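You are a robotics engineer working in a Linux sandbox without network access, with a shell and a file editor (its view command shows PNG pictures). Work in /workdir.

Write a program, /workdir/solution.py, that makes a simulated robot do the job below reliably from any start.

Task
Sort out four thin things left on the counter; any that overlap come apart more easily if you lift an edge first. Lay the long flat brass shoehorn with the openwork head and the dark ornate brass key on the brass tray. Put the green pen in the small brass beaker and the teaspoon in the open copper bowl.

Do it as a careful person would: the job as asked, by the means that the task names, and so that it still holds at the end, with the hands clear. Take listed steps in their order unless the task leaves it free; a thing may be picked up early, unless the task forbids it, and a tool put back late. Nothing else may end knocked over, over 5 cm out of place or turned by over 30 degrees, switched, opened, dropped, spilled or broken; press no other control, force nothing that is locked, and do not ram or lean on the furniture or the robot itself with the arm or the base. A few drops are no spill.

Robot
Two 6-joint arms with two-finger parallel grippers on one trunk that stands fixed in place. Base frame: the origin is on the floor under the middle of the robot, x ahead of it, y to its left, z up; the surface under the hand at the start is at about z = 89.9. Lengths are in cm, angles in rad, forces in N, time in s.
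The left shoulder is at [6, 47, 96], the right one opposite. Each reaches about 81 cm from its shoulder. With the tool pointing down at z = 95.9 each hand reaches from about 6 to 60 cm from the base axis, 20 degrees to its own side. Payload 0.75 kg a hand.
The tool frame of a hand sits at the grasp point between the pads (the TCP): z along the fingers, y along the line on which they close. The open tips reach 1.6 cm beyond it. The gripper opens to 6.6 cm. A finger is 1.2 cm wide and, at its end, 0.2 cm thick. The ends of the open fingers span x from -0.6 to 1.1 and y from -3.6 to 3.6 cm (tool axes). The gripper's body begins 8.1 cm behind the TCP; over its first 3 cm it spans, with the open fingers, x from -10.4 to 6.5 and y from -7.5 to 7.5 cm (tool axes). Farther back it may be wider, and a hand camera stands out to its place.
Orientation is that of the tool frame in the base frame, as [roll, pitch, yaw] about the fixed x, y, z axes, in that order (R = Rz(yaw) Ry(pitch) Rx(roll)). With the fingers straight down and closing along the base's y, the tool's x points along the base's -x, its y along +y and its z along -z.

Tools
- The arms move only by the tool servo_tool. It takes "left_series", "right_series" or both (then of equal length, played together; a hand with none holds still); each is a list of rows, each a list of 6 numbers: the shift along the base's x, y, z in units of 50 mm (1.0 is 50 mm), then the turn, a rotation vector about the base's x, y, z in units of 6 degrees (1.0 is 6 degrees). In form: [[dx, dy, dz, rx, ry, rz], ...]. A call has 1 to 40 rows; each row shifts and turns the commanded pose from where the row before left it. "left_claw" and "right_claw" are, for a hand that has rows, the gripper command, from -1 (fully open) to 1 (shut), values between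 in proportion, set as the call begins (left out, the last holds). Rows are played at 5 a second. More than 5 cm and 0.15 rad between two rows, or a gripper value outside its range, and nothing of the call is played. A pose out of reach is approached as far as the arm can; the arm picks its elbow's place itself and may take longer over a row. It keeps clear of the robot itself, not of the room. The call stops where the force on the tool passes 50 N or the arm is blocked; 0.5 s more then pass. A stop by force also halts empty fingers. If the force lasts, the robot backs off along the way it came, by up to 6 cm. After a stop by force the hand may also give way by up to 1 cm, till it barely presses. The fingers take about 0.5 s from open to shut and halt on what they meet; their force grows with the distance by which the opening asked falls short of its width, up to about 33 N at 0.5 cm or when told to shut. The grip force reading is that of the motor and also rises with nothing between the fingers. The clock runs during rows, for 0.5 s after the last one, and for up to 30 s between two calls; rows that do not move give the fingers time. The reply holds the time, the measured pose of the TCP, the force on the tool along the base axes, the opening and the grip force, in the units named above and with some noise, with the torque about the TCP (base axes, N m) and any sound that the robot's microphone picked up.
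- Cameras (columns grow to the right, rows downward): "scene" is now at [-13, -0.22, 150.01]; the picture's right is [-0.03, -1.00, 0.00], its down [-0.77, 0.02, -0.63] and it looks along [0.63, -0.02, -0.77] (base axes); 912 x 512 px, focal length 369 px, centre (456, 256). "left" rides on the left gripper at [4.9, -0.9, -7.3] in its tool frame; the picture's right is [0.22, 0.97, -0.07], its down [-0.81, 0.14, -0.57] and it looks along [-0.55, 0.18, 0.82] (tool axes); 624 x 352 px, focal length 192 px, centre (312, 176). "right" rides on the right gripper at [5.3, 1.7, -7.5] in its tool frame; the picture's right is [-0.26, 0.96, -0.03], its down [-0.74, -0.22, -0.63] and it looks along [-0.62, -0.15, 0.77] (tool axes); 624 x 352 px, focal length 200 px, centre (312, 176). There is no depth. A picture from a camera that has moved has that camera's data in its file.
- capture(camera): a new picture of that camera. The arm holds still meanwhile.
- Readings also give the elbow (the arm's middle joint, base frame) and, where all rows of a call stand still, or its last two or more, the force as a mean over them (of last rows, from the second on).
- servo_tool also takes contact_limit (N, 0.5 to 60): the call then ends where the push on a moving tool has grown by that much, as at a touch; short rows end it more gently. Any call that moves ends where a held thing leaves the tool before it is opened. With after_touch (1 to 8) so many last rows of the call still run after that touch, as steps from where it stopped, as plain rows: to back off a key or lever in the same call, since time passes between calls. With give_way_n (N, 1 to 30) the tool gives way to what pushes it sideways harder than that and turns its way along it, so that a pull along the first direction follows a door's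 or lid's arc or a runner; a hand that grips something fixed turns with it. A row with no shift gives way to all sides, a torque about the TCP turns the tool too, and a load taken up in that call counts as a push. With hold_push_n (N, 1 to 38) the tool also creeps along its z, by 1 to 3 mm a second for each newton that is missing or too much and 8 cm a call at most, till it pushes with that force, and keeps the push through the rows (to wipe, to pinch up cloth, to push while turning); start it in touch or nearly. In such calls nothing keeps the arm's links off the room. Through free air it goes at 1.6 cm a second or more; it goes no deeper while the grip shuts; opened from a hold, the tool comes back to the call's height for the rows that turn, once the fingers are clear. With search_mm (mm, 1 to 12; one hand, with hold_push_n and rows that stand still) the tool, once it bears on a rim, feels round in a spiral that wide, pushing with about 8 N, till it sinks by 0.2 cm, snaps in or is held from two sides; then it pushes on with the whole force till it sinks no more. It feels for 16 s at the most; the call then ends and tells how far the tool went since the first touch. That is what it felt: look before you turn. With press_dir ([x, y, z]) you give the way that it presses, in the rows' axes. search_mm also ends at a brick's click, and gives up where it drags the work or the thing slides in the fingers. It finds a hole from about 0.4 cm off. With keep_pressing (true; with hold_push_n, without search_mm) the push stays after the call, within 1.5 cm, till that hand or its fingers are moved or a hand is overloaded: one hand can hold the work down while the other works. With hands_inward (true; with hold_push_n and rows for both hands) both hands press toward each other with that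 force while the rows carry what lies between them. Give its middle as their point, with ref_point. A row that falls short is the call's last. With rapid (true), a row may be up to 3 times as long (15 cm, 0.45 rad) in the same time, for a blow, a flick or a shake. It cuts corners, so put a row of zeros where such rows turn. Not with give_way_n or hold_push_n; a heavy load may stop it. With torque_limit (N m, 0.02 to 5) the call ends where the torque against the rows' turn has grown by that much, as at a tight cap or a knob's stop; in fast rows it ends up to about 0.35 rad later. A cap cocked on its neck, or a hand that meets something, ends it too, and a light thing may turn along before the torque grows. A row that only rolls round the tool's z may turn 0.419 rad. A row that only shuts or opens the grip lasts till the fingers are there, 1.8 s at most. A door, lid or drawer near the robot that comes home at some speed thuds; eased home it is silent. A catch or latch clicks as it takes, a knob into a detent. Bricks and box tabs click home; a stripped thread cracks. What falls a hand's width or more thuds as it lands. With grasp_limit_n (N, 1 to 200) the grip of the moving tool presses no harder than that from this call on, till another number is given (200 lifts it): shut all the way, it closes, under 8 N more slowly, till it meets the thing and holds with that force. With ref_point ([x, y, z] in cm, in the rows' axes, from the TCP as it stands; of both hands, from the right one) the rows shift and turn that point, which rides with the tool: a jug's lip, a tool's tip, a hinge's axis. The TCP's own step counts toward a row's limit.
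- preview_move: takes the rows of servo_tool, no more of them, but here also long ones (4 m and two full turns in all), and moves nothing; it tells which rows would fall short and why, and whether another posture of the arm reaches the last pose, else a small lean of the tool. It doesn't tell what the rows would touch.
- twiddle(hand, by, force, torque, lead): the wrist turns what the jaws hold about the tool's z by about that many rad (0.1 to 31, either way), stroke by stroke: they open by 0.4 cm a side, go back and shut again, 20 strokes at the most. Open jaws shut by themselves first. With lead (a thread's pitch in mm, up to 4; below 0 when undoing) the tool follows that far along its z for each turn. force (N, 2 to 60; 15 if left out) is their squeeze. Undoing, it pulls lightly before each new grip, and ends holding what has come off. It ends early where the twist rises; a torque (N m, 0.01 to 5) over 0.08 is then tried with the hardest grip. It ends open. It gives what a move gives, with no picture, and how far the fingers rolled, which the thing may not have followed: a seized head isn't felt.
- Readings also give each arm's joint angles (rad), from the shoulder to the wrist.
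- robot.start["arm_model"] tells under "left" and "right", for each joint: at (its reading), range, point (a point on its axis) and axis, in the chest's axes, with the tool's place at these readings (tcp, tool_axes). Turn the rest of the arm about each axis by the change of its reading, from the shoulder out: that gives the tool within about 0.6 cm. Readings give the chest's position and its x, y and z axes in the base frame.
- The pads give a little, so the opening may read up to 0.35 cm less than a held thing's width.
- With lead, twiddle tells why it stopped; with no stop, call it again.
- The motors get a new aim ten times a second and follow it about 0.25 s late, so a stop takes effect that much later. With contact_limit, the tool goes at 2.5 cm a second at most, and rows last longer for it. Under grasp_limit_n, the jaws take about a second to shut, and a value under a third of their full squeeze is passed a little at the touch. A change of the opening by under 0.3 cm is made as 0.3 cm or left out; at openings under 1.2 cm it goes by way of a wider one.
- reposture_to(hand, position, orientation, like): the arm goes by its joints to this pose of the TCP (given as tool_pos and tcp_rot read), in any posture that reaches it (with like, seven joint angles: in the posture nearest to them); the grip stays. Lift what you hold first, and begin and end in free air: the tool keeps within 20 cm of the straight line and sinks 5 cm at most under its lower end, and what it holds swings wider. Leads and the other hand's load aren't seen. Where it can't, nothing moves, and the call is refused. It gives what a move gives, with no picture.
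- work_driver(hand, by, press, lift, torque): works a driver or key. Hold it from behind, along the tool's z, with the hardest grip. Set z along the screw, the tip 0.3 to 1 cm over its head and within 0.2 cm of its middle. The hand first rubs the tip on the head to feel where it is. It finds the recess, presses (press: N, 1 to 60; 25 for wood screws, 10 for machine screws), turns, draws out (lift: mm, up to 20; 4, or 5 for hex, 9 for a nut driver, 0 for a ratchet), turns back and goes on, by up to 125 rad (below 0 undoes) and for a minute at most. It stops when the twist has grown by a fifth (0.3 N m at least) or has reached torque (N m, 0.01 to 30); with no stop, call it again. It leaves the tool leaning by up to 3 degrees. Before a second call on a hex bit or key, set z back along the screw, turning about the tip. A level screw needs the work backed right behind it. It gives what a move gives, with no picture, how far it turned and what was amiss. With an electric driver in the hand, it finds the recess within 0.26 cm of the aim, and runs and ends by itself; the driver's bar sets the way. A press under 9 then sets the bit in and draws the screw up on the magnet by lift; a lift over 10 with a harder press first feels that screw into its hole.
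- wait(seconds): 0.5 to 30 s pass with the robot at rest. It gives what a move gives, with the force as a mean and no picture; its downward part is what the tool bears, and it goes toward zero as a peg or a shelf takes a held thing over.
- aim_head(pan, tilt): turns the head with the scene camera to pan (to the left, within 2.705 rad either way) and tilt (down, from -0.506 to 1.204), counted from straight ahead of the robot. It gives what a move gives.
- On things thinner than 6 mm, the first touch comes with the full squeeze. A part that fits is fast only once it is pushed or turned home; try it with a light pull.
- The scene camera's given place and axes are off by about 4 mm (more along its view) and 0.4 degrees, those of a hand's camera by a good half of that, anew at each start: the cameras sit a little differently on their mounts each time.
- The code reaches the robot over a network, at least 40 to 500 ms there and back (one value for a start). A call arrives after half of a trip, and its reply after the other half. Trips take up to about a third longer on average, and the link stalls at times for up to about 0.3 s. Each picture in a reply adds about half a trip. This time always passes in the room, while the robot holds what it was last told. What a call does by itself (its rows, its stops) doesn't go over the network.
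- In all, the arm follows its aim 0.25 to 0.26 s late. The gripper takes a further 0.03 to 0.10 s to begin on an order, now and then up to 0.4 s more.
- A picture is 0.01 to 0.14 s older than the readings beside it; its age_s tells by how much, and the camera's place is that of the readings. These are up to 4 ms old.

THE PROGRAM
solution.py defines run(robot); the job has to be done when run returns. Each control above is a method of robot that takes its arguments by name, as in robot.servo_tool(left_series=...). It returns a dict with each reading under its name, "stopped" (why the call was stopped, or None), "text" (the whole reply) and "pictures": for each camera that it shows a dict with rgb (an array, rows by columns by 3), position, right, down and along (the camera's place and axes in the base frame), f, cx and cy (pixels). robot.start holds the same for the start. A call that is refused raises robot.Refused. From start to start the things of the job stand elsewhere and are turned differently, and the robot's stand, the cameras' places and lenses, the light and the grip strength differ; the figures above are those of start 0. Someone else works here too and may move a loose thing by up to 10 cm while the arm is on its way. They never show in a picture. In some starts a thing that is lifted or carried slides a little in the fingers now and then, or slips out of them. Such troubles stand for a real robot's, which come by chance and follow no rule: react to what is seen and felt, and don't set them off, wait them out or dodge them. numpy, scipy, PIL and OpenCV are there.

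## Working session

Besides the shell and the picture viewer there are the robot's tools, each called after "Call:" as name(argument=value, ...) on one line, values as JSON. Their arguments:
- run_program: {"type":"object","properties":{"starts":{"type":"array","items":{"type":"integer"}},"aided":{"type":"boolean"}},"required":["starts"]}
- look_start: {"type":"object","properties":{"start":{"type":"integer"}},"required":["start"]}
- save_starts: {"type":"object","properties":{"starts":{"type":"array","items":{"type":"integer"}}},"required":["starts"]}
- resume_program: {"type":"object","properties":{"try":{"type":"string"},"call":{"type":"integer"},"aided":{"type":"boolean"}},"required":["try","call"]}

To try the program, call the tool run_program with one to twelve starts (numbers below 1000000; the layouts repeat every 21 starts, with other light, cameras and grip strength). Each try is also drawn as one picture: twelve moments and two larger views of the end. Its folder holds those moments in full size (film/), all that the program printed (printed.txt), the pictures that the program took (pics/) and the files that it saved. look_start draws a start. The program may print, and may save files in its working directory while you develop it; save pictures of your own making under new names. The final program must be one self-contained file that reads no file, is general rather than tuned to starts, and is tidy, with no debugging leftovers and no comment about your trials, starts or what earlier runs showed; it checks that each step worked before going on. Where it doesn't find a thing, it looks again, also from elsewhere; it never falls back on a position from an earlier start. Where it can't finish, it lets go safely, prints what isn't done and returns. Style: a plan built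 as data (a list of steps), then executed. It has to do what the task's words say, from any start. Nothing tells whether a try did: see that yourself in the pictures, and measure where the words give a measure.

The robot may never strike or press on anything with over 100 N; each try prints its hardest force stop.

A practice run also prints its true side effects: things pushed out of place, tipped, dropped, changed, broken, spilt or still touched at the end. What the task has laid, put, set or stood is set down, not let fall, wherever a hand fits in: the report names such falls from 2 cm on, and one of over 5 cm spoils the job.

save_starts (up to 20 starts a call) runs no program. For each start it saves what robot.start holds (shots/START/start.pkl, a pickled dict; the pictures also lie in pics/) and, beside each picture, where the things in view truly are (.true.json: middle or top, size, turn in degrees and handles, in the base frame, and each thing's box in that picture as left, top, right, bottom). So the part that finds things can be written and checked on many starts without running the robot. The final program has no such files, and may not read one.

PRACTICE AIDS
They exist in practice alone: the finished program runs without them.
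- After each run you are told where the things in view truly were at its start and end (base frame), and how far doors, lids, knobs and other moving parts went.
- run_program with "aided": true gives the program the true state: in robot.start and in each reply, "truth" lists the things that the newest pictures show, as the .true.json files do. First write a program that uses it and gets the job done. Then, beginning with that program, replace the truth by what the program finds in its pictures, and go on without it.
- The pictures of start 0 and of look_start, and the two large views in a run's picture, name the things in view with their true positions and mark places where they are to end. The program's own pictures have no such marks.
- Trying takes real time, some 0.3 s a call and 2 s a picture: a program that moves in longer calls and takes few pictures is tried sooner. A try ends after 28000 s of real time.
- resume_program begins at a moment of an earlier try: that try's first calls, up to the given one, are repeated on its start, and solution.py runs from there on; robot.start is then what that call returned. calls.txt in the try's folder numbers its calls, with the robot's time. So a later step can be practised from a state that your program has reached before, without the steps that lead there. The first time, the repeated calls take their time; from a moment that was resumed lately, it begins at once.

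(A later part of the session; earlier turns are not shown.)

```bash
cd /workdir; cat src/b_vision.py
```

```text
# ---------------------------------------------------------------- vision

# How a material stands out from its surroundings: weights on lightness, greenness, warmth and detail,
# and where these are compared: cm inside an outline, and pixels outside it.
Material = namedtuple("Material", "weights inside outside", defaults=[0.25, 1.7])
BRASS, DARK_BRASS = Material((-1, 6, 4, 1)), Material((-2.6, 4, 1, 0.5))
EMBOSSED, BRASS_ON_BRASS = Material((-1, 5, 3, 1.1), outside=4.5), Material((-5, -4, 8, 0))
GREEN, BLACK, STEEL = Material((0, 1.8, -1, 0)), Material((-1.5, -1, -2.2, 0)), Material((0.3, -2.5, -4, 0), outside=3)
TARNISH, SMOOTH_FLOOR = Material((0, 12, -1.5, 0), 0.7, 2.3), Material((0, 0, 0, -2), 4.8, 0)
GOLD, COPPER, LIT = [Material(weights, 0.7, 2.3) for weights in [(-0.2, 3, 1.8, 0), (0, -2, 3, 0), (3, 0, 0, 0)]]

# One half of each thing's outline as (x, y, z, material of the stretch that ends there).
# For the round vessels x points away from the camera.
OUTLINES = {
    "shoehorn": [(-12, 0, 0.3, None), (-11.8, 0.8, 0.4, EMBOSSED), (-11.1, 1.13, 0.4, EMBOSSED),
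                 (-4.5, 0.38, 0.35, EMBOSSED), (3.5, 0.38, 0.35, EMBOSSED), (4.6, 1.7, 0.35, EMBOSSED),
                 (6.1, 2.4, 0.35, EMBOSSED), (7.7, 2.4, 0.35, EMBOSSED), (9.2, 1.7, 0.35, EMBOSSED),
                 (10, 0.7, 0.35, EMBOSSED)],
    "key": [(-5.8, 0, 0.3, None), (-5.5, 0.75, 0.3, BRASS), (-4.75, 1.05, 0.3, BRASS), (-4, 0.75, 0.3, BRASS),
            (-3.7, 0.32, 0.3, None), (1.1, 0.36, 0.3, DARK_BRASS), (1.1, 1.6, 0.3, DARK_BRASS),
            (1.7, 2.5, 0.3, DARK_BRASS), (2.6, 2.5, 0.3, DARK_BRASS), (3.2, 1.7, 0.3, DARK_BRASS),
            (3.6, 1.2, 0.3, None), (4.5, 1.55, 0.3, DARK_BRASS), (5.4, 1.1, 0.3, DARK_BRASS), (5.8, 0, 0.3, DARK_BRASS)],
    "pen": [(-6.3, 0, 0.5, None), (-6.2, 0.42, 0.5, GREEN), (-3, 0.52, 0.5, GREEN), (1.75, 0.52, 0.5, GREEN),
            (5.15, 0.5, 0.5, BLACK), (6.6, 0.2, 0.5, STEEL)],
    "teaspoon": [(-7, 0, 0.1, None), (-6.6, 0.38, 0.1, STEEL), (-1.9, 0.32, 0.6, STEEL), (2.4, 0.25, 1.2, STEEL),
                 (3.2, 1, 1.1, STEEL), (4.5, 1.42, 1.1, STEEL), (6.2, 1, 1.2, STEEL), (7, 0, 1.2, STEEL)],
    "tray": [(-13, 0, 0.9, None), (-13, 8.2, 0.9, TARNISH), (-12.2, 9, 0.9, None), (12.2, 9, 0.9, TARNISH),
             (13, 8.2, 0.9, None), (13, 0, 0.9, TARNISH),
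             (-12.7, 0, 0.9, None), (-12.7, 4, 0.9, SMOOTH_FLOOR), (-9, 8.7, 0.9, None), (9, 8.7, 0.9, SMOOTH_FLOOR),
             (12.7, 4, 0.9, None), (12.7, 0, 0.9, SMOOTH_FLOOR)],
    "beaker": [(-2.5, 0, 1, None), (-1.9, 1.7, 1, GOLD), (-0.7, 2.6, 2, GOLD), (-0.2, 3.2, 7.5, GOLD),
               (2.2, 2.4, 7.5, GOLD), (3.3, 0, 7.5, GOLD)],
    "bowl": [(-5.2, 0, 0.5, None), (-4.5, 2.7, 0.5, COPPER), (-3.2, 4.6, 1.5, COPPER), (-1.9, 5.7, 5, COPPER),
             (1.4, 5.4, 5, COPPER), (3.9, 3.4, 5, COPPER), (5, 0, 5, COPPER)],
    "counter edge": [(0, 0, 0, None), (0, 36, 0, LIT)],
}
OUTLINES["shoehorn on tray"] = [(x, y, z, BRASS_ON_BRASS) for x, y, z, _ in OUTLINES["shoehorn"]]
WORKSPACE = shift(45)  # the middle of the arms' reach
LANDMARKS = ["counter edge", "beaker", "bowl", "tray"]
# The corners of a finger in the tool frame, y from its pad.
FINGER_CORNERS = np.array([(x, y, z) for back, front, thickness, z in
                           [(-0.5, 0.9, 0.2, 1.6), (-1.6, 2, 3.7, -3.2), (-1.7, 2.1, 4, -5), (-1.6, 2, 3.2, -7)]
                           for x in (back, front) for y in (0, thickness)])

Match = namedtuple("Match", "score pose")


def best(matches):
    return max(matches, key=lambda match: match.score)


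def stretches(points):
    return np.stack([points[:-1], points[1:]], 1)


def probes(name, pixel):
    """Points inside and outside both sides of an outline (n x 4 x 3), and the weights of their cues."""
    spacing = 1.2 if name in LANDMARKS else 0.8
    points, weights = [], []
    for (*start, _), (*end, material) in zip(OUTLINES[name], OUTLINES[name][1:]):
        if material is None:
            continue
        way = np.subtract(end, start)
        normal = np.array([-way[1], way[0] + way[2], 0]) / np.hypot(way[1], way[0] + way[2])
        count = int(length(way) / spacing + 1.5)
        for share in (np.arange(count) + 0.5) / count:
            edge = start + share * way
            pair = np.array([edge - material.inside * normal, edge + (0.15 + material.outside * pixel) * normal])
            points.append([*pair, *(pair * [1, -1, 1])])
            weights.append(material.weights)
    return np.array(points), np.float32(weights)


def evidence(inside_left, outside_left, inside_right, outside_right):
    """How much the contrasts on the two sides speak for a thing being there; 0 where they are hidden."""
    left, right = inside_left - outside_left, inside_right - outside_right
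    both = 0.7 * np.tanh(np.fmin(left, right)) + 0.3 * np.tanh(np.fmax(left, right)) - 0.25
    return np.nan_to_num(np.where(np.isnan(left + right), both / 2, both))


class View:
    """A picture as lightness, greenness, warmth and detail, with NaN where the robot is in the way."""

    def __init__(self, picture, offset=0.0):
        self.position, self.focus = np.add(picture["position"], offset), picture["f"]
        self.axes = np.array([picture["right"], picture["down"], picture["along"]])
        self.centre = np.array([picture["cx"], picture["cy"]]) - 0.5
        logs = np.log(cv2.GaussianBlur(np.float32(picture["rgb"]), (0, 0), 0.7) + 8)
        colours = logs @ np.float32([[1 / 3, 1 / 3, 1 / 3], [-1, 2, -1], [1, 0, -1]]).T
        slope = cv2.GaussianBlur(np.hypot(*np.gradient(colours[..., 0])), (0, 0), 0.7)
        self.cues = np.dstack([colours, np.log(slope + 0.02)])

    def project(self, points):
        local = (points - self.position) @ self.axes.T
        return self.centre + self.focus * local[..., :2] / np.maximum(local[..., 2:], 0.1)

    def hide(self, corners):
        cv2.fillConvexPoly(self.cues, cv2.convexHull(np.int32(self.project(corners))), (np.nan,) * 4)

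    def hide_fingers(self, arm):
        for side in (-1, 1):
            self.hide(apply(arm.pose, (FINGER_CORNERS + [0, arm.opening / 2 - 0.1, 0]) * [1, side, 1]))

    def hide_balls(self, centres, radii):
        directions = np.column_stack(combinations([-1, -0.35, 0.35, 1], [-1, 0, 1], [-1, 0, 1]))
        for centre, radius in zip(centres, radii):
            self.hide(centre + radius * directions / length(directions)[:, None])

    def sample(self, points):
        pixels = np.float32(self.project(points)).reshape(len(points), -1, 2)
        cues = cv2.remap(self.cues, pixels, None, cv2.INTER_LINEAR, borderValue=(np.nan,) * 4)
        return cues.reshape(*points.shape[:-1], 4)

    def pixel_size(self, pose):
        return length(pose[:3, 3] - self.position) / self.focus

    def scores(self, name, poses):
        points, weights = probes(name, self.pixel_size(poses[0]))
        cues = self.sample(apply(poses, points.reshape(-1, 3))).reshape(len(poses), -1, 4, 4)
        return evidence(*np.einsum("nmkc,mc->knm", cues, weights)).mean(-1)

    def search(self, name, middle, reach, yaws, cell, **fit):
        """The best match of a thing lying level, on a grid round the middle (a pose)."""
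        points, weights = probes(name, self.pixel_size(middle))
        border = int(length(points[..., :2]).max() / cell) + 2
        half = np.int32(np.divide(reach, cell))
        x, y = np.meshgrid(*[cell * np.arange(-n, n + 1) for n in half + border], indexing="ij")
        layers = {z: self.sample(apply(middle, np.dstack([x, y, np.full_like(x, z)])))
                  for z in set(np.round(points[:, 0, 2] * 4) / 4)}
        maps = [layers[np.round(probe[0, 2] * 4) / 4] @ weight for probe, weight in zip(points, weights)]
        matches = []
        for yaw in yaws:
            cells = np.int32(np.round(apply(turn("z", yaw), points)[..., :2] / cell)) + border
            total = 0
            for cue, probe in zip(maps, cells):
                total += evidence(*[cue[i:i + 2 * half[0] + 1, j:j + 2 * half[1] + 1] for i, j in probe])
            place = cell * (np.unravel_index(total.argmax(), total.shape) - half)
            matches.append(Match(total.max() / len(points), middle @ shift(*place) @ turn("z", yaw)))
        distinct = []
        for _, pose in sorted(matches, key=lambda match: -match.score):
            if all(length((pose - other) @ [12, 0, 0, 1]) > 2 for other in distinct):
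                distinct.append(pose)
        return best(self.refine(name, pose, **fit) for pose in distinct[:6])

    def refine(self, name, pose, spread=(0.3, 0.3, 0, 0, 0, 3), pivot=0.0):
        """Fits the outline closely. The spread is the likely shift and turn along x, y and z about the pivot."""
        random = np.random.default_rng(0)
        mean, width = np.zeros(7), np.ones(7)
        for _ in range(12):
            trials = mean + width * random.standard_normal((300, 7))
            trials[0] = mean
            x, y, z, roll, pitch, yaw, growth = (trials * [*spread, 0.025]).T
            poses = pose @ shift(x + pivot, y, z) @ turn("z", yaw) @ turn("y", pitch) @ turn("x", roll)
            sizes = np.eye(4) + growth[:, None, None] * np.diag([1, 1, 1, 0])
            scores = self.scores(name, poses @ sizes @ shift(-pivot))
            elite = trials[np.argsort(0.004 * (trials ** 2).sum(1) - scores)[:30]]
            mean, width = elite.mean(0), 0.4 * width + 0.6 * elite.std(0)
        return Match(scores[0], poses[0] @ shift(-pivot))

    def find(self, name, level):
        """The best match within the arms' reach."""
        if name == "counter edge":
            return self.search(name, shift(29, 0, level), (10, 0), np.arange(-30, 30, 0.5), 0.3)
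        if name == "tray":
            return self.search(name, shift(56, 0, level), (25, 46), np.arange(0, 180, 4), 0.5)
        if name in WALLS:
            return self.search(name, shift(54, 0, level), (23, 46), [-15, 0, 15, 30], 0.4)
        return self.search(name, WORKSPACE @ shift(z=level), (25, 48), np.arange(0, 360, 4), 0.3)

    def find_around(self, name, middle):
        """The best match near a place, of an item that may lean on something."""
        return self.search(name, middle, (12, 12), np.arange(0, 360, 3), 0.25, spread=(0.3, 0.3, 0.2, 4, 4, 3))

    def find_on_tray(self, name, tray):
        name = "shoehorn on tray" if name == "shoehorn" else name
        return self.search(name, tray @ shift(z=FLOORS["tray"]), TRAY_FLOOR_HALF, np.arange(0, 360, 2), 0.2)

    def find_close(self, name, pose, reach, pivot):
        """The best match in a close view of an item that should be near this pose."""
        return best(self.search(look, pose, reach, np.arange(-16, 17, 2), 0.15, spread=(0.6, 0.25, 0.1, 0, 3, 2),
                                pivot=pivot) for look in OUTLINES if look.startswith(name))

    def facing(self, name, axes):
        """Poses of an item that lies along the x of these poses and shows the camera its outline."""
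        camera = apply(np.linalg.inv(axes), [self.position])[..., 0, :]
        return axes @ turn("x", np.degrees(np.arctan2(-camera[..., 1], camera[..., 2]))) @ shift(z=-ITEMS[name].height)

    def find_held(self, name, pose):
        middle = self.facing(name, pose @ shift(z=ITEMS[name].height))
        return self.search(name, middle, (2.5, 3), np.arange(-24, 25, 2), 0.15)

    def find_in_vessel(self, name, vessel, vessel_pose):
        """The best match of an item that stands on a vessel's floor and leans on its rim."""
        radius, height = WALLS[vessel][-1]
        foot, aside, yaw, end = combinations(np.arange(0.6 - radius, 2.1, 0.5), np.arange(-2, 2.1, 0.4),
                                             np.arange(0, 360, 4), [0, 180])
        tilt = np.degrees(np.arctan2(height - FLOORS[vessel], radius - 0.5 - foot))
        poses = (vessel_pose @ turn("z", yaw) @ shift(foot, aside, FLOORS[vessel]) @ turn("y", -tilt)
                 @ shift(7) @ turn("z", end))
        camera = apply(np.linalg.inv(poses), [self.position])[:, 0]
        poses = self.facing(name, poses)
        scores = np.concatenate([self.scores(name, batch) for batch in np.array_split(poses, 20)])
        scores *= length(camera[:, 1:]) / length(camera)
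        return Match(scores.max(), poses[scores.argmax()])

    def hide_thing(self, name, pose):
        """Keeps what has been found from being taken for something else; of the tray, only its rim."""
        if name == "counter edge":
            patches = [[(x, y, 0) for x in (-12, 0.3) for y in (-60, 60)]]
        elif name == "tray":
            corners = np.array([(1, 1, 1), (-1, 1, 1), (-1, -1, 1), (1, -1, 1), (1, 1, 1)]) * [*TRAY_HALF, 0.9]
            patches = [np.r_[side * [0.82, 0.68, 1], side * [1.02, 1.03, 1]] for side in stretches(corners)]
        else:
            half = np.array([point[:3] for point in OUTLINES[name]], float)
            patches = [np.r_[stretch, stretch * [1, -1, 1]] for stretch in stretches(half)]
        for patch in patches:
            self.hide(apply(pose, patch))
```

```bash
cd /workdir; cat src/d_plan.py
```

```text
# ---------------------------------------------------------------- planning

def item_balls(name):
    """Balls that cover an item, in its own frame."""
    return np.array([(x, 0, ITEMS[name].height, r) for x, r in ITEMS[name].discs])


def wall_distance(wall, radius, height):
    distance = np.inf
    for (r0, h0), (r1, h1) in zip(wall, wall[1:]):
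        dr, dh = r1 - r0, h1 - h0
        share = np.clip(((radius - r0) * dr + (height - h0) * dh) / (dr * dr + dh * dh), 0, 1)
        distance = np.minimum(distance, np.hypot(radius - r0 - share * dr, height - h0 - share * dh))
    return distance


class World:
    """Where things were last seen."""

    def __init__(self, level, viewpoint):
        self.level, self.viewpoint = level, np.asarray(viewpoint)
        self.poses = {}
        self.filled = set()
        self.ground = np.zeros((0, 2))

    def relocate(self, place, pose):
        """Notes that a place was moved; the tray takes along what lies on it."""
        old, self.poses[place] = self.poses[place], pose
        motion = min(pose @ turn("z", [0, 180]) @ np.linalg.inv(old), key=lambda motion: abs(heading(motion)))
        for name in ITEMS.keys() & self.poses.keys():
            if place == "tray" and lies_on_tray(name, self.poses[name], old):
                self.poses[name] = motion @ self.poses[name]

    def distance(self, points):
        """How far points are from the vessels and from what sticks out of them."""
        height, distance = points[..., 2] - self.level, np.full(points.shape[:-1], np.inf)
        for name, wall in WALLS.items():
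            if name in self.poses:
                if name in self.filled:
                    wall = wall + [{"beaker": (7, 12.5), "bowl": (9, 7)}[name]]
                radius = length(points[..., :2] - self.poses[name][:2, 3])
                distance = np.minimum(distance, wall_distance(wall, radius, height))
        return distance

    def clearance(self, arm, poses, opening):
        """The room left round the fingers and round the rest of the hand, at each tool pose."""
        fingers, body = arm.balls(opening)
        points = apply(poses, body[:, :3])
        room = np.minimum(self.distance(points), points[..., 2] - self.level - TRAY_HEIGHT)
        return ((self.distance(apply(poses, fingers[:, :3])) - fingers[:, 3]).min(-1),
                (room - body[:, 3]).min(-1))

    def gap(self, points, ignore=None):
        """How far points are from the items, seen from above."""
        gap = np.full(points.shape[:-1], np.inf)
        for name in ITEMS.keys() & self.poses.keys() - {ignore}:
            balls = item_balls(name)
            for centre, radius in zip(apply(self.poses[name], balls[:, :3]), balls[:, 3]):
                gap = np.minimum(gap, length(points[..., :2] - centre[:2]) - radius)
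        return gap

    def beyond_tray(self, points):
        if "tray" not in self.poses:
            return np.full(points.shape[:-1], np.inf)
        return (np.abs(apply(np.linalg.inv(self.poses["tray"]), points)[..., :2]) - TRAY_HALF).max(-1)

    def within_edge(self, points):
        if "counter edge" not in self.poses:
            return np.full(points.shape[:-1], np.inf)
        return apply(np.linalg.inv(self.poses["counter edge"]), points)[..., 0]

    def room(self, points, ignore=None):
        """How far points on the counter are from its edge and from everything on it."""
        return np.min([self.gap(points, ignore), self.distance(points) - 2, self.beyond_tray(points),
                       self.within_edge(points)], 0)

    def mark_ground(self):
        """Notes grid points that lie between the things, and so on the counter."""
        if len(self.poses) < 3:
            raise Setback("too little of the counter is to be seen")
        hull = cv2.convexHull(np.float32([pose[:2, 3] for pose in self.poses.values()]))
        grid = zip(*combinations(np.arange(20.0, 58, 4), np.arange(-60.0, 60, 5)))
        self.ground = np.array([point for point in grid if cv2.pointPolygonTest(hull, point, True) > -3])


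# Ways to set an item down: its poses, their costs and the offsets from which it is lowered.
Spots = namedtuple("Spots", "place poses costs entries")


class Route(namedtuple("Route", "cost arm grip grasp place spot entry")):
    """How an item is taken (the grasp is the tool's pose in the item's frame) and where it is set down."""

    @property
    def goal(self):
        return self.spot @ self.grasp

    @property
    def above(self):
        return shift(*self.entry) @ self.goal


def grasps(grip):
    """Tool poses in an item's frame, with the fingertips on the surface, and their costs."""
    flip, lean, cant = combinations([0, 180], *[np.arange(-most, most + 1, 7) for most in (grip.lean, grip.cant)])
    corner = 0.6 * np.sin(np.radians(lean))
    depth = (grip.height - grip.opening / 2 * np.sin(np.radians(np.abs(cant)))) / np.cos(np.radians(cant))
    poses = (shift(grip.x, 0, grip.height) @ turn("z", flip) @ turn("x", cant)
             @ shift(-corner, 0, np.abs(corner) - depth) @ turn("y", lean) @ DOWN @ shift(-0.25, 0, -FINGERTIP))
    return poses, 3 * (lean / grip.lean) ** 2 + (cant / 11) ** 2


def footing_costs(world, name, poses, opening):
    """The cost of setting the fingertips down by another item, the tray's rim or, if low, the counter's edge."""
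    tips = apply(poses, [(x, y * opening / 2, FINGERTIP) for x in (-0.35, 0.85) for y in (-1, 0, 1)])
    rim = np.abs(world.beyond_tray(tips) + 1) - 1
    edge = world.within_edge(tips) - 1.5 + 4 * (tips[..., 2] - world.poses[name][2, 3])
    return 3 * excess(0.6, np.min([world.gap(tips, name), rim, edge], (0, -1)))


def tray_overhang(name, poses, tray):
    """How far an item reaches beyond the tray's flat floor."""
    balls = item_balls(name)
    points = apply(np.linalg.inv(tray) @ poses, balls[:, :3])
    return (np.abs(points[..., :2]) + balls[:, 3:] - TRAY_FLOOR_HALF).max((-1, -2))


def lies_on_tray(name, pose, tray):
    return tray_overhang(name, pose, tray) < (TRAY_HALF - TRAY_FLOOR_HALF).min() + 0.7


def tray_spots(world, name, grip):
    x, y, yaw = combinations(np.arange(-7, 7.1, 0.5), np.arange(-4, 4.1, 0.5), np.arange(0, 360, 5))
    poses = world.poses["tray"] @ shift(x, y, FLOORS["tray"]) @ turn("z", yaw)
    overhang, balls = tray_overhang(name, poses, world.poses["tray"]), item_balls(name)
    gap = (world.gap(apply(poses, balls[:, :3]), name) - balls[:, 3]).min(-1)
    costs = (excess(overhang, -0.3) / 0.7) ** 2 + (excess(2.0, gap) / 0.7) ** 2
    best = [np.flatnonzero(yaw == angle)[costs[yaw == angle].argmin()] for angle in np.unique(yaw)]
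    pitches = [-10, 0, 10] if name == "key" else [0]
    index, roll, pitch = combinations([i for i in best if overhang[i] < 1.9], np.arange(-24, 25, 8), pitches)
    tilted = turn("y", pitch) @ turn("x", roll)
    lowest = (apply(tilted, balls[:, :3] * [1, 0, 0])[..., 2] - np.abs(tilted[:, 2, 1:2]) * balls[:, 3]).min(-1)
    return Spots("tray", poses[index] @ shift(z=-lowest) @ tilted,
                 costs[index] - costs.min() + (roll / 18) ** 2 + (pitch / 12) ** 2,
                 np.tile([0, 0, 3.5], (len(index), 1)))


def beaker_spots(world, name, grip):
    """The pen stands nearly upright on the end that is farther from the fingers."""
    yaw, tilt, roll = combinations(np.arange(0, 360, 15), [5, 12, 19], np.arange(-180, 180, 30))
    base = world.poses["beaker"] @ turn("z", yaw)
    aside = 3.0 * np.tan(np.radians(tilt))
    poses = (base @ shift(aside, 0, FLOORS["beaker"] + 0.3) @ turn("y", 90 - tilt) @ turn("x", roll)
             @ shift(-7.1, 0, -ITEMS[name].height) @ turn("z", 180 * (grip.x > 0)))
    costs = (roll / 70) ** 2 + (tilt / 13) ** 2
    return Spots("beaker", poses, costs, [0, 0, 8.5] - aside[:, None] * base[:, :3, 0])


def bowl_spots(world, name, grip):
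    """The spoon's scoop is on the bowl's floor and its handle slants up over the rim."""
    yaw, tilt, roll = combinations(np.arange(0, 360, 15), [36, 44, 52, 60], np.arange(-60, 61, 15))
    base = world.poses["bowl"] @ turn("z", yaw)
    scoop = np.hypot(2.3 * np.sin(np.radians(tilt)), np.cos(np.radians(tilt)))
    poses = (base @ shift(tilt / 27, 0, FLOORS["bowl"] + scoop) @ turn("y", tilt) @ turn("x", roll)
             @ shift(-4.7, 0, -1))
    return Spots("bowl", poses, (roll / 40) ** 2 + ((tilt - 36) / 14) ** 2, np.tile([0, 0, 6.0], (len(yaw), 1)))


HOVER = np.array([0, 0, 3.0])


def tool_costs(world, arm, poses, entries, opening):
    """The cost of working at each tool pose and of coming in to it; infinite where it can't be done."""
    raised = poses.copy()
    raised[..., :3, 3] += entries
    costs = np.where(length(arm.wrist(raised)) < 60, 0.0, np.inf)
    near = np.isfinite(costs)
    costs[near] = np.maximum(arm.strain(poses[near]), arm.strain(raised[near]))
    near = np.isfinite(costs)
    fingers, body = world.clearance(arm, poses[near], opening)
    costs[near] += np.where((fingers > 0.2) & (body > 0.6),
                            (excess(1.6, fingers) / 0.6) ** 2 + (excess(2.5, body) / 0.9) ** 2, np.inf)
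    return costs


def hidden_share(world, arm, poses, vessel):
    """How much the arm hides from the scene camera, at each tool pose: of a vessel, and of the space over it."""
    radius, height = WALLS[vessel][-1]
    marks = [(0, 0, height), (-radius, 0, height / 3), (0, radius, height / 2), (0, -radius, height / 2),
             (0, -1.5, height + 3), (0, 1.5, height + 3), (0, -1.5, height + 7), (0, 1.5, height + 7)]
    rays = world.poses[vessel][:3, 3] + marks - world.viewpoint
    centres, radii = arm.outline(poses, 1)
    centres -= world.viewpoint
    aside = (centres ** 2).sum(-1, keepdims=True) - (centres @ rays.T / length(rays)) ** 2
    hidden = (aside < radii[:, None] ** 2).any(-2)
    return hidden[:, :4].mean(-1), hidden[:, 4:].mean(-1)


def release_opening(name):
    return ITEMS[name].width + 1.2


def spot_costs(world, arm, name, spots, grasp_poses):
    """A table of costs: a row for each spot, a column for each grasp."""
    poses = spots.poses[:, None] @ grasp_poses
    costs = spots.costs[:, None] + tool_costs(world, arm, poses, spots.entries[:, None], release_opening(name))
    if spots.place in WALLS:
        i, j = np.nonzero(np.isfinite(costs))
        vessel, over = hidden_share(world, arm, shift(*spots.entries[i].T) @ poses[i, j], spots.place)
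        costs[i, j] += 4 * vessel ** 2 + 3 * over * (spots.place == "beaker")
    return costs


def counter_spots(world, name, grip=None):
    """Free places on the counter where an item can wait for a better grasp or for the other hand."""
    index, yaw = combinations(np.arange(len(world.ground)), np.arange(0, 360, 30))
    poses = shift(*world.ground[index].T, world.level) @ turn("z", yaw)
    balls = item_balls(name)
    room = (world.room(apply(poses, balls[:, :3]), name) - balls[:, 3]).min(-1)
    return Spots("counter", poses[room > 2], excess(4, room[room > 2]), np.tile(HOVER, ((room > 2).sum(), 1)))


SPOTS = {"tray": tray_spots, "beaker": beaker_spots, "bowl": bowl_spots, "counter": counter_spots}


def plan_route(world, arms, step, failed, detour_cost=9.0):
    """The best hand, grasp and spot for a step, by way of the counter if no hand can do it at once.

    Grasps like the failed ones cost more.
    """
    name, routes, ways = step.item, [], []
    stops = counter_spots(world, name)
    onward = np.full(len(stops.poses), np.inf)
    for arm in arms:
        for rank, grip in enumerate(ITEMS[name].grips):
            poses, costs = grasps(grip)
            costs = costs + rank + sum(2 * np.exp(-length(length(poses - grasp)) ** 2) for grasp in failed)
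            spots = SPOTS[step.place](world, name, grip)
            take = (costs + tool_costs(world, arm, world.poses[name] @ poses, HOVER, grip.opening)
                    + footing_costs(world, name, world.poses[name] @ poses, grip.opening))
            put, stop = (spot_costs(world, arm, name, where, poses) for where in (spots, stops))
            onward = np.minimum(onward, (stop + costs + put.min(0)).min(1) + detour_cost)
            ways.append((arm, grip, poses, take, spots, put, stop))
    for arm, grip, poses, take, spots, put, stop in ways:
        for where, total in ((spots, take + put), (stops, take + stop + onward[:, None])):
            if np.isfinite(total).any():
                i, j = np.unravel_index(total.argmin(), total.shape)
                routes.append(Route(total[i, j], arm, grip, poses[j], where.place, where.poses[i], where.entries[i]))
    if not routes:
        raise Setback("no hand can reach it and take it there")
    return min(routes, key=lambda route: route.cost)


def plan_spot(world, route, name, place):
    """The route with the best spot for its grasp, rather one like the spot that it has."""
    spots = SPOTS[place](world, name, route.grip)
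    costs = spot_costs(world, route.arm, name, spots, route.grasp[None])[:, 0]
    if not np.isfinite(costs).any():
        raise Setback(f"the {place} can't be reached with this grasp")
    change = (spots.poses - route.spot)[:, :3]
    i = (costs + 0.4 * length(length(change[..., :3])) + 0.02 * length(change[..., 3])).argmin()
    return route._replace(cost=costs[i], place=place, spot=spots.poses[i], entry=spots.entries[i])


def plan_path(world, arm, goal, opening, load=None):
    """The lowest way to the goal on which the hand and its load (balls in the tool frame) stay clear."""
    start, paths = arm.command, []
    low, high = sorted([start[2, 3], goal[2, 3]])
    for height in [low, (low + high) / 2, *(high + np.arange(0, 16, 3))]:
        corners = [arm.within_reach(shift(z=height - pose[2, 3]) @ pose, 59)
                   for pose in (start, goal) if height > pose[2, 3]]
        stations = [start, *corners, goal]
        legs = list(zip(stations, stations[1:]))
        fine = np.concatenate([[start], *[arm.between(a, b, 1.0) for a, b in legs]])
        room = np.minimum(*world.clearance(arm, fine, opening))
        if load is not None:
            points = apply(fine, load[:, :3])
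            free = np.minimum(world.distance(points) - load[:, 3], points[..., 2] - world.level - 1)
            room = np.minimum(room, free.min(-1))
        along = np.r_[0, np.cumsum(length(np.diff(fine[:, :3, 3], axis=0)))]
        wanted = np.minimum(np.minimum(room[0] + 0.1 * along, room[-1] + 0.1 * (along[-1] - along)), 2.8)
        lack = (wanted - room).max() + excess(arm.angles(fine)[3].max(), 124)
        paths.append((max(lack, 0.3), np.concatenate([arm.between(a, b) for a, b in legs])))
        if lack <= 0.3:
            break
    return min(paths, key=lambda path: path[0])[1]
```

```bash
cd /workdir; cat src/e_job.py src/z_spy.py
```

```text
# ---------------------------------------------------------------- the job

ROUGH_LEVEL = 90.0
MOST_ATTEMPTS = 9
EMPTY = 0.06  # the opening of jaws that have shut on nothing
PLACES = dict(PLAN)
PLAINEST_FIRST = ["pen", "teaspoon", "shoehorn", "key"]
# The least score of a match that is expected there, that is found by searching, that needs no second look,
# and that holds against signs to the contrary.
FAINT, CLEAR, SURE, STRONG = 0.15, 0.25, 0.33, 0.42
UNSEEN = Match(0.0, None)
IN_VESSEL = {"beaker": 0.09, "bowl": 0.22}


@contextmanager
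def noted(action):
    """Prints a setback in an action and goes on."""
    try:
        yield
    except Setback as setback:
        print(f"{action}: {setback}")


class Job:
    def __init__(self, robot):
        self.robot = robot
        self.arms = [Arm(robot, side) for side in ("left", "right")]
        self.world = World(ROUGH_LEVEL, robot.start["pictures"]["scene"]["position"])
        self.scene_offset = np.zeros(3)
        self.last_known = {}
        self.delivered = set()
        self.misses = {name: [] for name in ITEMS}
        self.failed_grasps = {name: [] for name in ITEMS}
        self.held = self.route = None
        self.level_is_felt = False

    def picture(self, camera):
        return self.robot.capture(camera=camera)["pictures"][camera]

    def scene_view(self):
        view = View(self.picture("scene"), self.scene_offset)
        for arm in self.arms:
            centres, radii = arm.outline(arm.pose, arm.opening)
            view.hide_balls(centres, radii + 1.3)
        return view

    def hand_view(self, arm):
        view = View(self.picture(arm.side))
        view.hide_fingers(arm)
        return view

    def close_view(self, arm, place):
        """A picture from a hand held over a place, or as near to it as the arm gets."""
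        over = shift(z=18) @ place @ turn("z", arm.angles(place @ DOWN)[0]) @ DOWN
        with noted("Looking with a hand"):
            self.travel(arm, arm.within_reach(over, 57))
        view = self.hand_view(arm)
        self.tidy_up()
        return view

    def whereabouts(self, name):
        """Where to look for a thing: where it was last, or else among the other items."""
        others = [pose for other, pose in self.last_known.items() if other in ITEMS] or [WORKSPACE]
        return shift(*self.last_known.get(name, np.mean(others, 0))[:2, 3], self.world.level)

    def survey(self, steps):
        """Finds things anew, with the hands' cameras where the head's leaves doubt; gives the first step not done."""
        found, filled = {}, set()
        self.read(self.scene_view(), found, filled)
        for step in steps:
            for name, least in ((step.place, CLEAR), (step.item, STRONG if self.misses[step.item] else SURE)):
                place = self.whereabouts(name)
                for arm in sorted(self.arms, key=lambda arm: length(arm.wrist(place))):
                    if step.place not in filled and found.get(name, UNSEEN).score < least:
                        self.read(self.close_view(arm, place), found, filled, only=name)
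            if not self.is_done(step):
                return step
        return None

    def read(self, view, found, filled, only=None):
        """Adds what a view shows to the things found and to the vessels that hold their item."""
        for name in [*LANDMARKS, *PLAINEST_FIRST]:
            if only in (None, name):
                inside = self.in_its_vessel(view, name, found)
                match = self.best_sighting(view, name, found) if name in ITEMS else view.find(name, self.world.level)
                if match.score > max(STRONG if inside else CLEAR, found.get(name, UNSEEN).score):
                    found[name], self.last_known[name] = match, match.pose
                elif inside:
                    filled.add(PLACES[name])
                    found.pop(name, None)
            if name in found:
                view.hide_thing(name, found[name].pose)
        self.world.poses, self.world.filled = {name: match.pose for name, match in found.items()}, set(filled)

    def in_its_vessel(self, view, name, found):
        """Tells whether an item is seen in the vessel where it was put, and if so hides it from other searches."""
        vessel = PLACES.get(name)
        if name not in self.delivered or vessel not in WALLS.keys() & found.keys():
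            return False
        match = view.find_in_vessel(name, vessel, found[vessel].pose)
        if match.score > IN_VESSEL[vessel]:
            view.hide_thing(name, match.pose)
        return match.score > IN_VESSEL[vessel]

    def best_sighting(self, view, name, found):
        """The best match of an item: rather near its whereabouts, and not where the hand twice saw nothing."""
        view, near = copy.deepcopy(view), self.whereabouts(name)
        for first, second in zip(self.misses[name], self.misses[name][1:]):
            if apart(first, second) < 2:
                view.hide_thing(name, second @ np.diag([1.2, 2, 1, 1]))
        matches = [view.find(name, self.world.level), view.find_around(name, near)]
        if "tray" in found:
            tray = found["tray"].pose
            score, pose = view.find_on_tray(name, tray)
            expected = name in self.delivered and PLACES[name] == "tray" and lies_on_tray(name, pose, tray)
            matches.append(Match(score + 0.15 * (expected and score > FAINT), pose))
        return best(Match(score - 0.1 * (apart(pose, near) > 16), pose) for score, pose in matches)

    def is_done(self, step):
        poses = self.world.poses
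        if step.place != "tray":
            return step.place in self.world.filled
        return step.item in poses and "tray" in poses and lies_on_tray(step.item, poses[step.item], poses["tray"])

    def travel(self, arm, goal):
        if self.held:
            load = item_balls(self.held)
            load[:, :3] = apply(np.linalg.inv(self.route.grasp), load[:, :3])
            arm.follow(plan_path(self.world, arm, goal, arm.opening, load))
        else:
            arm.follow(plan_path(self.world, arm, goal, FULL_OPENING), FULL_OPENING)

    def clear_view(self):
        for arm in self.arms:
            with noted(f"Clearing the view of the {arm.side} hand"):
                arm.move(arm.rest, stride=3)
        self.robot.aim_head(pan=0.0, tilt=0.8)

    def feel_level(self):
        """Feels for the counter's height at a free place between the things."""
        world = self.world
        world.mark_ground()
        poses = shift(*world.ground.T, world.level + FINGERTIP) @ DOWN
        crowding = excess(6, world.room(poses[:, :3, 3])) ** 2
        costs = np.array([crowding + tool_costs(world, arm, poses, HOVER, FULL_OPENING)
                          + np.abs(length(arm.wrist(poses)) - 48) / 10 for arm in self.arms])
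        if not np.isfinite(costs).any():
            raise Setback("there is no free place to feel for the counter")
        side, index = np.unravel_index(costs.argmin(), costs.shape)
        arm = self.arms[side]
        self.travel(arm, shift(z=5) @ poses[index])
        arm.set_opening(0.6)
        if not any(arm.lower_to(shift(z=-depth) @ poses[index], reserve=2.0) for depth in (0, 3)):
            raise Setback("the counter is not to be felt")
        world.level, self.level_is_felt = arm.height - FINGERTIP, True

    def sight(self, name, reach, least):
        """Finds an item with the hand's camera, near where it was; gives the tool pose that takes it."""
        route, expected = self.route, self.world.poses[name]
        expected = shift(z=min(route.arm.height - (expected @ route.grasp)[2, 3], 0)) @ expected
        match = self.hand_view(route.arm).find_close(name, expected, reach, route.grip.x)
        if match.score < least:
            self.misses[name].append(expected)
            raise Setback("it is not where it was seen")
        x, y, _ = apply(match.pose, [[route.grip.x, 0, 0]])[0]
        self.world.poses[name] = shift(x, y, expected[2, 3]) @ turn("z", heading(match.pose)) @ shift(-route.grip.x)
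        goal = self.world.poses[name] @ route.grasp
        if apart(goal, route.arm.within_reach(goal)) > 0:
            raise Setback("it lies out of reach for this grasp")
        return goal

    def straddle(self, name):
        """Lowers the open fingers to the surface on either side of an item, steering by the hand's camera."""
        arm, grip = self.route.arm, self.route.grip
        goal = self.sight(name, (4, 3), CLEAR)
        arm.move(arm.within_reach(shift(*HOVER) @ goal), grip.opening, stride=1)
        for _ in range(3):
            arm.lower_to(shift(z=1.6) @ self.sight(name, (3, 2.5), FAINT))
            goal = self.sight(name, (1.5, 1.5), FAINT)
            if arm.height > goal[2, 3] + 0.8 or apart(goal, arm.pose) < 0.8:
                arm.aim(goal, arm.command[2, 3])
                arm.lower_to(goal, reserve=1.0)
                goal = self.sight(name, (1.5, 1.5), FAINT)
                along, across, _ = apply(np.linalg.inv(arm.pose), [goal[:3, 3]])[0]
                if abs(along) < 0.8 and abs(across) < (grip.opening - ITEMS[name].width) / 2:
                    return
            arm.lift_off(2.5)
        self.failed_grasps[name].append(self.route.grasp)
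        raise Setback("the fingers did not get round it")

    def calibrate(self, name, seen):
        """Shifts what the scene camera has found so that its match of an item agrees with the hand's."""
        poses = self.world.poses
        error = ((poses[name] - seen.pose) @ [self.route.grip.x, 0, 0, 1])[:3] * [1, 1, 0]
        if seen.score > CLEAR and length(self.scene_offset + error) < 3:
            self.scene_offset += error
            poses.update({other: shift(*error) @ poses[other] for other in poses.keys() - {name}})

    def check_hold(self):
        opening = self.route.arm.opening
        if not EMPTY < opening < ITEMS[self.held].width + 0.6:
            self.failed_grasps[self.held].append(self.route.grasp)
            raise Setback("it sits badly in the fingers" if opening > EMPTY else "it is not between the fingers")

    def take(self, name):
        arm, pose = self.route.arm, self.world.poses[name]
        self.travel(arm, arm.within_reach(pose @ self.route.grasp @ shift(z=-10), 59))
        seen = self.scene_view().find_close(name, pose, (4, 3), self.route.grip.x)
        self.straddle(name)
        self.calibrate(name, seen)
        self.route = plan_spot(self.world, self.route, name, self.route.place)
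        self.held = name
        self.delivered.discard(name)
        arm.set_opening(0)
        self.check_hold()
        arm.lift_off(3)
        self.check_hold()

    def has_moved(self, place, lowered):
        """Checks a place with the scene camera, past the arm, and notes where it has gone."""
        if place == "counter":
            return False
        view, known = self.scene_view(), self.world.poses[place]
        match, still = view.find(place, self.world.level), view.scores(place, known[None])[0]
        way = apart(match.pose, known)
        if way > 1 + 2 * lowered and match.score > max(CLEAR, still + 0.1) + 0.15 * lowered:
            self.world.relocate(place, match.pose)
            return True
        if way > 2 and still < FAINT and not lowered:
            raise Setback(f"the {place} is no longer to be seen")
        return False

    def line_up(self):
        """Steers the held item's lower end over its spot by the scene camera, and notes where it hangs."""
        arm, name = self.route.arm, self.held
        end = [-5 * np.sign(self.route.grip.x), 0, ITEMS[name].height, 1]
        for _ in range(3):
            view, pose = View(self.picture("scene"), self.scene_offset), arm.pose @ np.linalg.inv(self.route.grasp)
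            match = view.find_held(name, pose)
            error, ray = ((match.pose - pose) @ end)[:3], pose[:3, 3] - view.position
            error -= ray * (error @ ray) / (ray @ ray)
            if match.score < FAINT or length(error) < 0.5:
                return
            self.route = self.route._replace(grasp=np.linalg.inv(shift(*error) @ pose) @ arm.pose)
            arm.rise_to(arm.within_reach(self.route.above))

    def bring(self):
        """Carries the held item over its spot and lowers it, following the place if that is moved."""
        arm, place = self.route.arm, self.route.place
        for _ in range(4):
            self.travel(arm, self.route.above)
            arm.rise_to(self.route.above)
            if place == "beaker":
                self.line_up()
            self.check_hold()
            if not self.has_moved(place, lowered=False):
                arm.lower_to(self.route.goal)
                if not self.has_moved(place, lowered=True) and arm.height < self.route.goal[2, 3] + 2.5:
                    return
                arm.lift_off(self.route.above[2, 3] - arm.height)
            self.route = plan_spot(self.world, self.route, self.held, place)
        raise Setback(f"it can't be lowered to its place at the {place}")

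    def let_go(self):
        """Opens the fingers, and notes whether the item was last over its place."""
        arm, name = self.route.arm, self.held
        place = PLACES[name]
        last = arm.pose @ np.linalg.inv(self.route.grasp)
        if apart(last, self.world.poses[place]) < (WALLS[place][-1][0] + 1 if place in WALLS else 10):
            self.delivered.add(name)
        self.last_known[name], self.held = last, None
        arm.set_opening(min(max(release_opening(name), arm.opening + 0.8), FULL_OPENING))

    def set_aside(self):
        """Lays the held item on the counter, or else on whatever is under it."""
        arm, floor = self.route.arm, self.world.level + FINGERTIP
        if arm.opening > EMPTY and arm.height > floor + 1.5:
            try:
                self.route = plan_spot(self.world, self.route, self.held, "counter")
                self.bring()
            except Setback:
                with noted(f"Setting the {self.held} down"):
                    if arm.opening > EMPTY:
                        arm.lower_to(shift(z=floor - arm.height) @ arm.pose)
        self.let_go()

    def park(self, arm):
        """Draws the empty hand out along its fingers and takes it to its rest."""
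        level = abs(arm.pose[2, 2]) < 0.8 and arm.height > self.world.level + 4
        if level:
            arm.heave(1.5)
            arm.move(arm.command @ shift(z=-2), max(arm.opening, 2.5), stride=1)
        arm.lift_off(1.5 if level else 3)
        arm.move(arm.within_reach(shift(z=2) @ arm.command @ shift(z=-4), 59.5), stride=1)
        self.world.filled |= {place for item, place in PLAN if item in self.delivered}
        self.travel(arm, arm.rest)

    def carry_out(self, step):
        missing = [name for name in step if name not in self.world.poses]
        if missing:
            raise Setback(f"the {missing[0]} is not to be seen")
        self.route = plan_route(self.world, self.arms, step, self.failed_grasps[step.item])
        self.take(step.item)
        self.bring()
        self.let_go()

    def tidy_up(self):
        """Sets down whatever is still held and takes the hands clear."""
        for _ in range(3):
            with noted("Taking the hands clear"):
                if self.held:
                    self.set_aside()
                for arm in self.arms:
                    if apart(arm.command, arm.rest) > 3:
                        self.park(arm)
                return

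    def execute(self, plan):
        """Works through the plan; a fresh look after each attempt tells which step is the first not yet done."""
        attempts = Counter()
        while step := self.survey([step for step in plan if attempts[step] < MOST_ATTEMPTS]):
            attempts[step] += 1 if set(step) <= self.world.poses.keys() else 3
            with noted(f"The {step.item}"):
                if self.level_is_felt:
                    self.carry_out(step)
                else:
                    self.feel_level()
            self.tidy_up()


def run(robot):
    job = Job(robot)
    job.clear_view()
    job.execute(PLAN)
    for step in PLAN:
        print(f"{'Done' if job.is_done(step) else 'Not done'}: {step.item} to the {step.place}")


# ================= development only
import pickle, traceback, time as _time
np.set_printoptions(precision=2, suppress=True, linewidth=200)
NAMES={'brass big key':'key','brass shoehorn':'shoehorn','pen':'pen','teaspoon':'teaspoon','brass beaker':'beaker','copper weighing bowl':'bowl','tarnished brass tray':'tray'}
LOG=[]
TRUTH={}
def note(tag,**k): LOG.append(('note',tag,k))
class Spy:
    def __init__(s,robot):
        s._r=robot; s.start=robot.start; s.Refused=robot.Refused; s._log('start',{},robot.start)
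    def _log(s,name,k,r):
        q=dict(r); q['pictures']={c:{**p,'rgb':cv2.imencode('.png',p['rgb'])[1]} for c,p in r['pictures'].items()}
        for t in r.get('truth',[]):
            if t['name'] in NAMES: TRUTH[NAMES[t['name']]]=t
        LOG.append((name,k,q))
    def __getattr__(s,name):
        def f(**k):
            r=getattr(s._r,name)(**k); s._log(name,k,r); return r
        return f
def _wrap(name):
    f=getattr(Job,name)
    def state(j,a):
        r=j.route
        return dict(args=[x for x in a if isinstance(x,(str,bool,float))],level=j.world.level,poses=dict(j.world.poses),filled=set(j.world.filled),held=j.held,off=j.scene_offset.copy(),
                    route=r and dict(cost=r.cost,side=r.arm.side,gx=r.grip.x,grasp=r.grasp,place=r.place,spot=r.spot,sag=r.arm.sag))
    def g(j,*a,**k):
        note('>'+name,**state(j,a))
        try: r=f(j,*a,**k)
        except Setback as e: note('!'+name,why=str(e),**state(j,a)); raise
        note('<'+name,**state(j,a))
        if name=='check_hold' or name=='has_moved' and k.get('lowered'): j.robot.capture(camera=j.route.arm.side)
        return r
    setattr(Job,name,g)
if 'Job' in globals():
    for _n in('survey','straddle','take','bring','let_go','park','sight','has_moved','check_hold','line_up'): _wrap(_n)
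    def _wv(name):
        f=getattr(View,name)
        def g(v,*a,**k):
            m=f(v,*a,**k); note('='+name,name=a[0],score=m.score,pose=m.pose); return m
        setattr(View,name,g)
    for _n in('find','find_on_tray','find_in_vessel','find_close','find_around','find_held'):
        if hasattr(View,_n): _wv(_n)
_run=run
def run(robot):
    try: _run(Spy(robot))
    except Exception: print(traceback.format_exc())
    finally: pickle.dump(LOG,open('log.pkl','wb'))
```

```bash
cd /workdir; cat t26.py; cat mock.py; ps aux | grep -v grep | grep python; cat /tmp/bash_jobs.1000/ab4ba5ad3c12/stdout | tail
```

```text
"""the whole reading of cached survey pictures and start shots"""
import ev,glob,sys,os,types,time
from dev import *
from multiprocessing import Pool
S=types.ModuleType('S');exec(''.join(open(f'src/{f}.py').read() for f in('a_base','c_arm','b_vision','d_plan','e_job')),S.__dict__)
def one(c):
    out=[];j=None
    for s in [startshot(c)] if isinstance(c,int) else pickle.load(open(c,'rb')):
        if not j: r=R_();r.start=s['start'];j=S.Job(r)
        j.world.level=s['state']['level'] if 'state' in s else 90
        ins={n for n,p in PLAN if (apart(tpose(s,n),tpose(s,p))<4 if p in WALLS else tray_overhang(n,tpose(s,n),tpose(s,p))<4.5)} if 'state' in s else set()
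        for n in ins-j.delivered: j.last_known[n]=tpose(s,n)
        j.delivered=ins;found={};filled=set();v=ev.view(S,s);vis={n:np.isfinite(v.sample(apply(tpose(s,n),item_balls(n)[:,:3])[None])).all() for n in ITEMS if n in s['truth']}
        j.read(v,found,filled)
        for n,p in PLAN:
            if not vis.get(n): continue
            tag='%s#%s'%(s['run'],s.get('n',''))
            if p in WALLS and n in ins: out.append((n+' in',tag,float(p in filled),p in filled))
            else: m=found.get(n);out.append((n+' on'*(n in ins),tag,m.score if m else 0,bool(m) and length(((m.pose-tpose(s,n))@[5,0,0,1])[:2])<3))
    return out
C=sorted(glob.glob('tmp/set/%s*.pkl'%sys.argv[1])) if sys.argv[1]!='shots' else sorted(map(int,os.listdir('shots')))
t=time.time()
with Pool(2) as P: R=sum(P.map(one,C,1),[])
for k in sorted({r[0] for r in R}):
    q=sorted([r for r in R if r[0]==k],key=lambda r:r[2]);print(k,len(q),'low',*['%s:%.2f'%r[1:3] for r in q if r[3]][:3],'WRONG',*['%s:%.2f'%r[1:3] for r in q if not r[3]][:8])
print('%.0fs'%(time.time()-t))
"""logic smoke test: ideal arms, truth for vision.  mock.py START [slip] [move] [blind] [stop]"""
import sys,pickle,json,numpy as np,types,time
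S=types.ModuleType('S');exec(''.join(open(f'src/{f}.py').read() for f in('a_base','c_arm','b_vision','d_plan','e_job')),S.__dict__)
from dev import startshot,tpose,lev,Rot,shift,turn,apply,length,heading
class Mock:
    class Refused(Exception): pass
    def __init__(m,n,flags):
        s=startshot(n);m.start=s['start'];m.lev=lev(s);m.P={k:tpose(s,k) for k in s['truth']};m.P['counter edge']=shift(22,0,m.lev)
        m.flags=flags;m.rng=np.random.default_rng(n);m.n=0;m.held=None;m.inside={};m.w=dict(left=6.6,right=6.6)
        m.cmd={h:S.Arm(m,h).pose for h in m.w};m.at=dict(m.cmd)
    def reply(m,stopped=None):
        r=dict(stopped=stopped,text='',pictures={});m.n+=1;assert m.n<6000
        for h in m.w: r.update({h+'_tool_pos':m.at[h][:3,3],h+'_tcp_rot':Rot.from_matrix(m.at[h][:3,:3]).as_euler('xyz'),h+'_gripper_width':m.w[h],h+'_wrist_force':[0,0,12*(m.at[h]-m.cmd[h])[2,3]]})
        return r
    def drop(m):
        n=m.held[0];p=m.P[n];m.held=None
        for v in S.WALLS:
            if S.apart(p,m.P[v])<S.WALLS[v][-1][0]: m.inside[n]=v;return
        m.P[n]=shift(*p[:2,3],m.lev+.4*S.lies_on_tray(n,p,m.P['tray']))@turn('z',heading(p))
    def servo_tool(m,**k):
        h='left' if 'left_series' in k else 'right';rows=np.array(k[h+'_series']);assert len(rows)<=40 and np.isfinite(rows).all()
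        stop='stop' in m.flags and m.rng.random()<.02
        for r in rows[:len(rows)//2] if stop else rows:
            assert length(r[:3])<=1 and length(r[3:])*6<8.59
            c=m.cmd[h].copy();c[:3,3]+=5*r[:3];c[:3,:3]=Rot.from_rotvec(6*r[3:],degrees=True).as_matrix()@c[:3,:3];m.cmd[h]=c
        low=apply(m.cmd[h],[(x,y*m.w[h]/2,1.6) for x in(-.35,.85) for y in(-1,1)])[:,2].min()
        m.at[h]=shift(z=max(m.lev-low,0))@m.cmd[h]
        if stop: m.cmd[h]=m.at[h]
        if h+'_claw' in k:
            assert -1<=k[h+'_claw']<=1
            w=(1-k[h+'_claw'])*3.3
            if m.held and m.held[1]==h:
                if w>m.w[h]: m.drop();m.w[h]=w
            else:
                m.w[h]=w
                for n in S.ITEMS:
                    q=apply(np.linalg.inv(m.P[n])@m.at[h],[(0,0,1.4)])[0]
                    if w<.1 and abs(q[0])<4 and abs(q[1])<1.3 and q[2]<1.5: m.held=(n,h,np.linalg.inv(m.at[h])@m.P[n]);m.w[h]=S.ITEMS[n].width
        if m.held and m.held[1]==h:
            if 'slide' in m.flags and m.rng.random()<.15: m.held=(*m.held[:2],m.held[2]@shift(m.rng.uniform(-1,1))@turn('y',m.rng.uniform(-8,8)))
            m.P[m.held[0]]=m.at[h]@m.held[2]
            if 'slip' in m.flags and m.rng.random()<.08: print('  [slip %s]'%m.held[0]);m.drop();m.w[h]=0
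        if 'move' in m.flags and len(rows)>8 and m.rng.random()<.25:
            n=m.rng.choice([n for n in m.P if n not in('counter edge',*m.inside,*m.inside.values(),m.held and m.held[0])]);m.P[n]=shift(*m.rng.uniform(-5,5,2))@m.P[n];print('  [move %s]'%n)
        return m.reply('force' if stop else None)
    def aim_head(m,**k): return m.reply()
    def capture(m,camera):
        p=dict(m.start['pictures'][camera]);m.cam=camera
        if camera!='scene':
            d=m.at[camera]@np.linalg.inv(S.Arm(m,camera).pose);p['position']=apply(d,[p['position']])[0]
            for a in('right','down','along'): p[a]=d[:3,:3]@p[a]
        return dict(m.reply(),pictures={camera:p})
def go(n,flags):
    m=Mock(n,flags);M=S.Match;V=S.View
    ok=lambda n: n not in m.inside and not('blind' in flags and m.cam=='scene' and n=='pen') and not('gone' in flags and n=='bowl') and 'dark' not in flags
    V.find=lambda v,n,l: M(.5*ok(n),m.P[n])
    V.find_around=lambda v,n,p: M(.5*ok(n)*(S.apart(p,m.P[n])<12),m.P[n])
    V.find_on_tray=lambda v,n,t: M(.4*ok(n)*S.lies_on_tray(n,m.P[n],t),m.P[n])
    V.find_close=lambda v,n,p,r,x: M(.5*(S.apart(p,m.P[n])<r[0]+.5),m.P[n])
    V.find_in_vessel=lambda v,n,w,p: M(.3*(m.inside.get(n)==w),m.P[n])
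    V.find_held=lambda v,n,p,*a: M(.5*bool(m.held),m.P[n])
    V.scores=lambda v,n,p: .5*(S.apart(p,m.P[n])<1.5)
    t=time.time();print('== start',n,flags);S.run(m)
    print('  calls',m.n,'inside',m.inside,[round(float(S.tray_overhang(k,m.P[k],m.P['tray'])),1) for k in('shoehorn','key')],'%.0fs'%(time.time()-t))
if __name__=='__main__':
    for a in sys.argv[1:]:
        n,*f=a.split(',');go(int(n),f)
```

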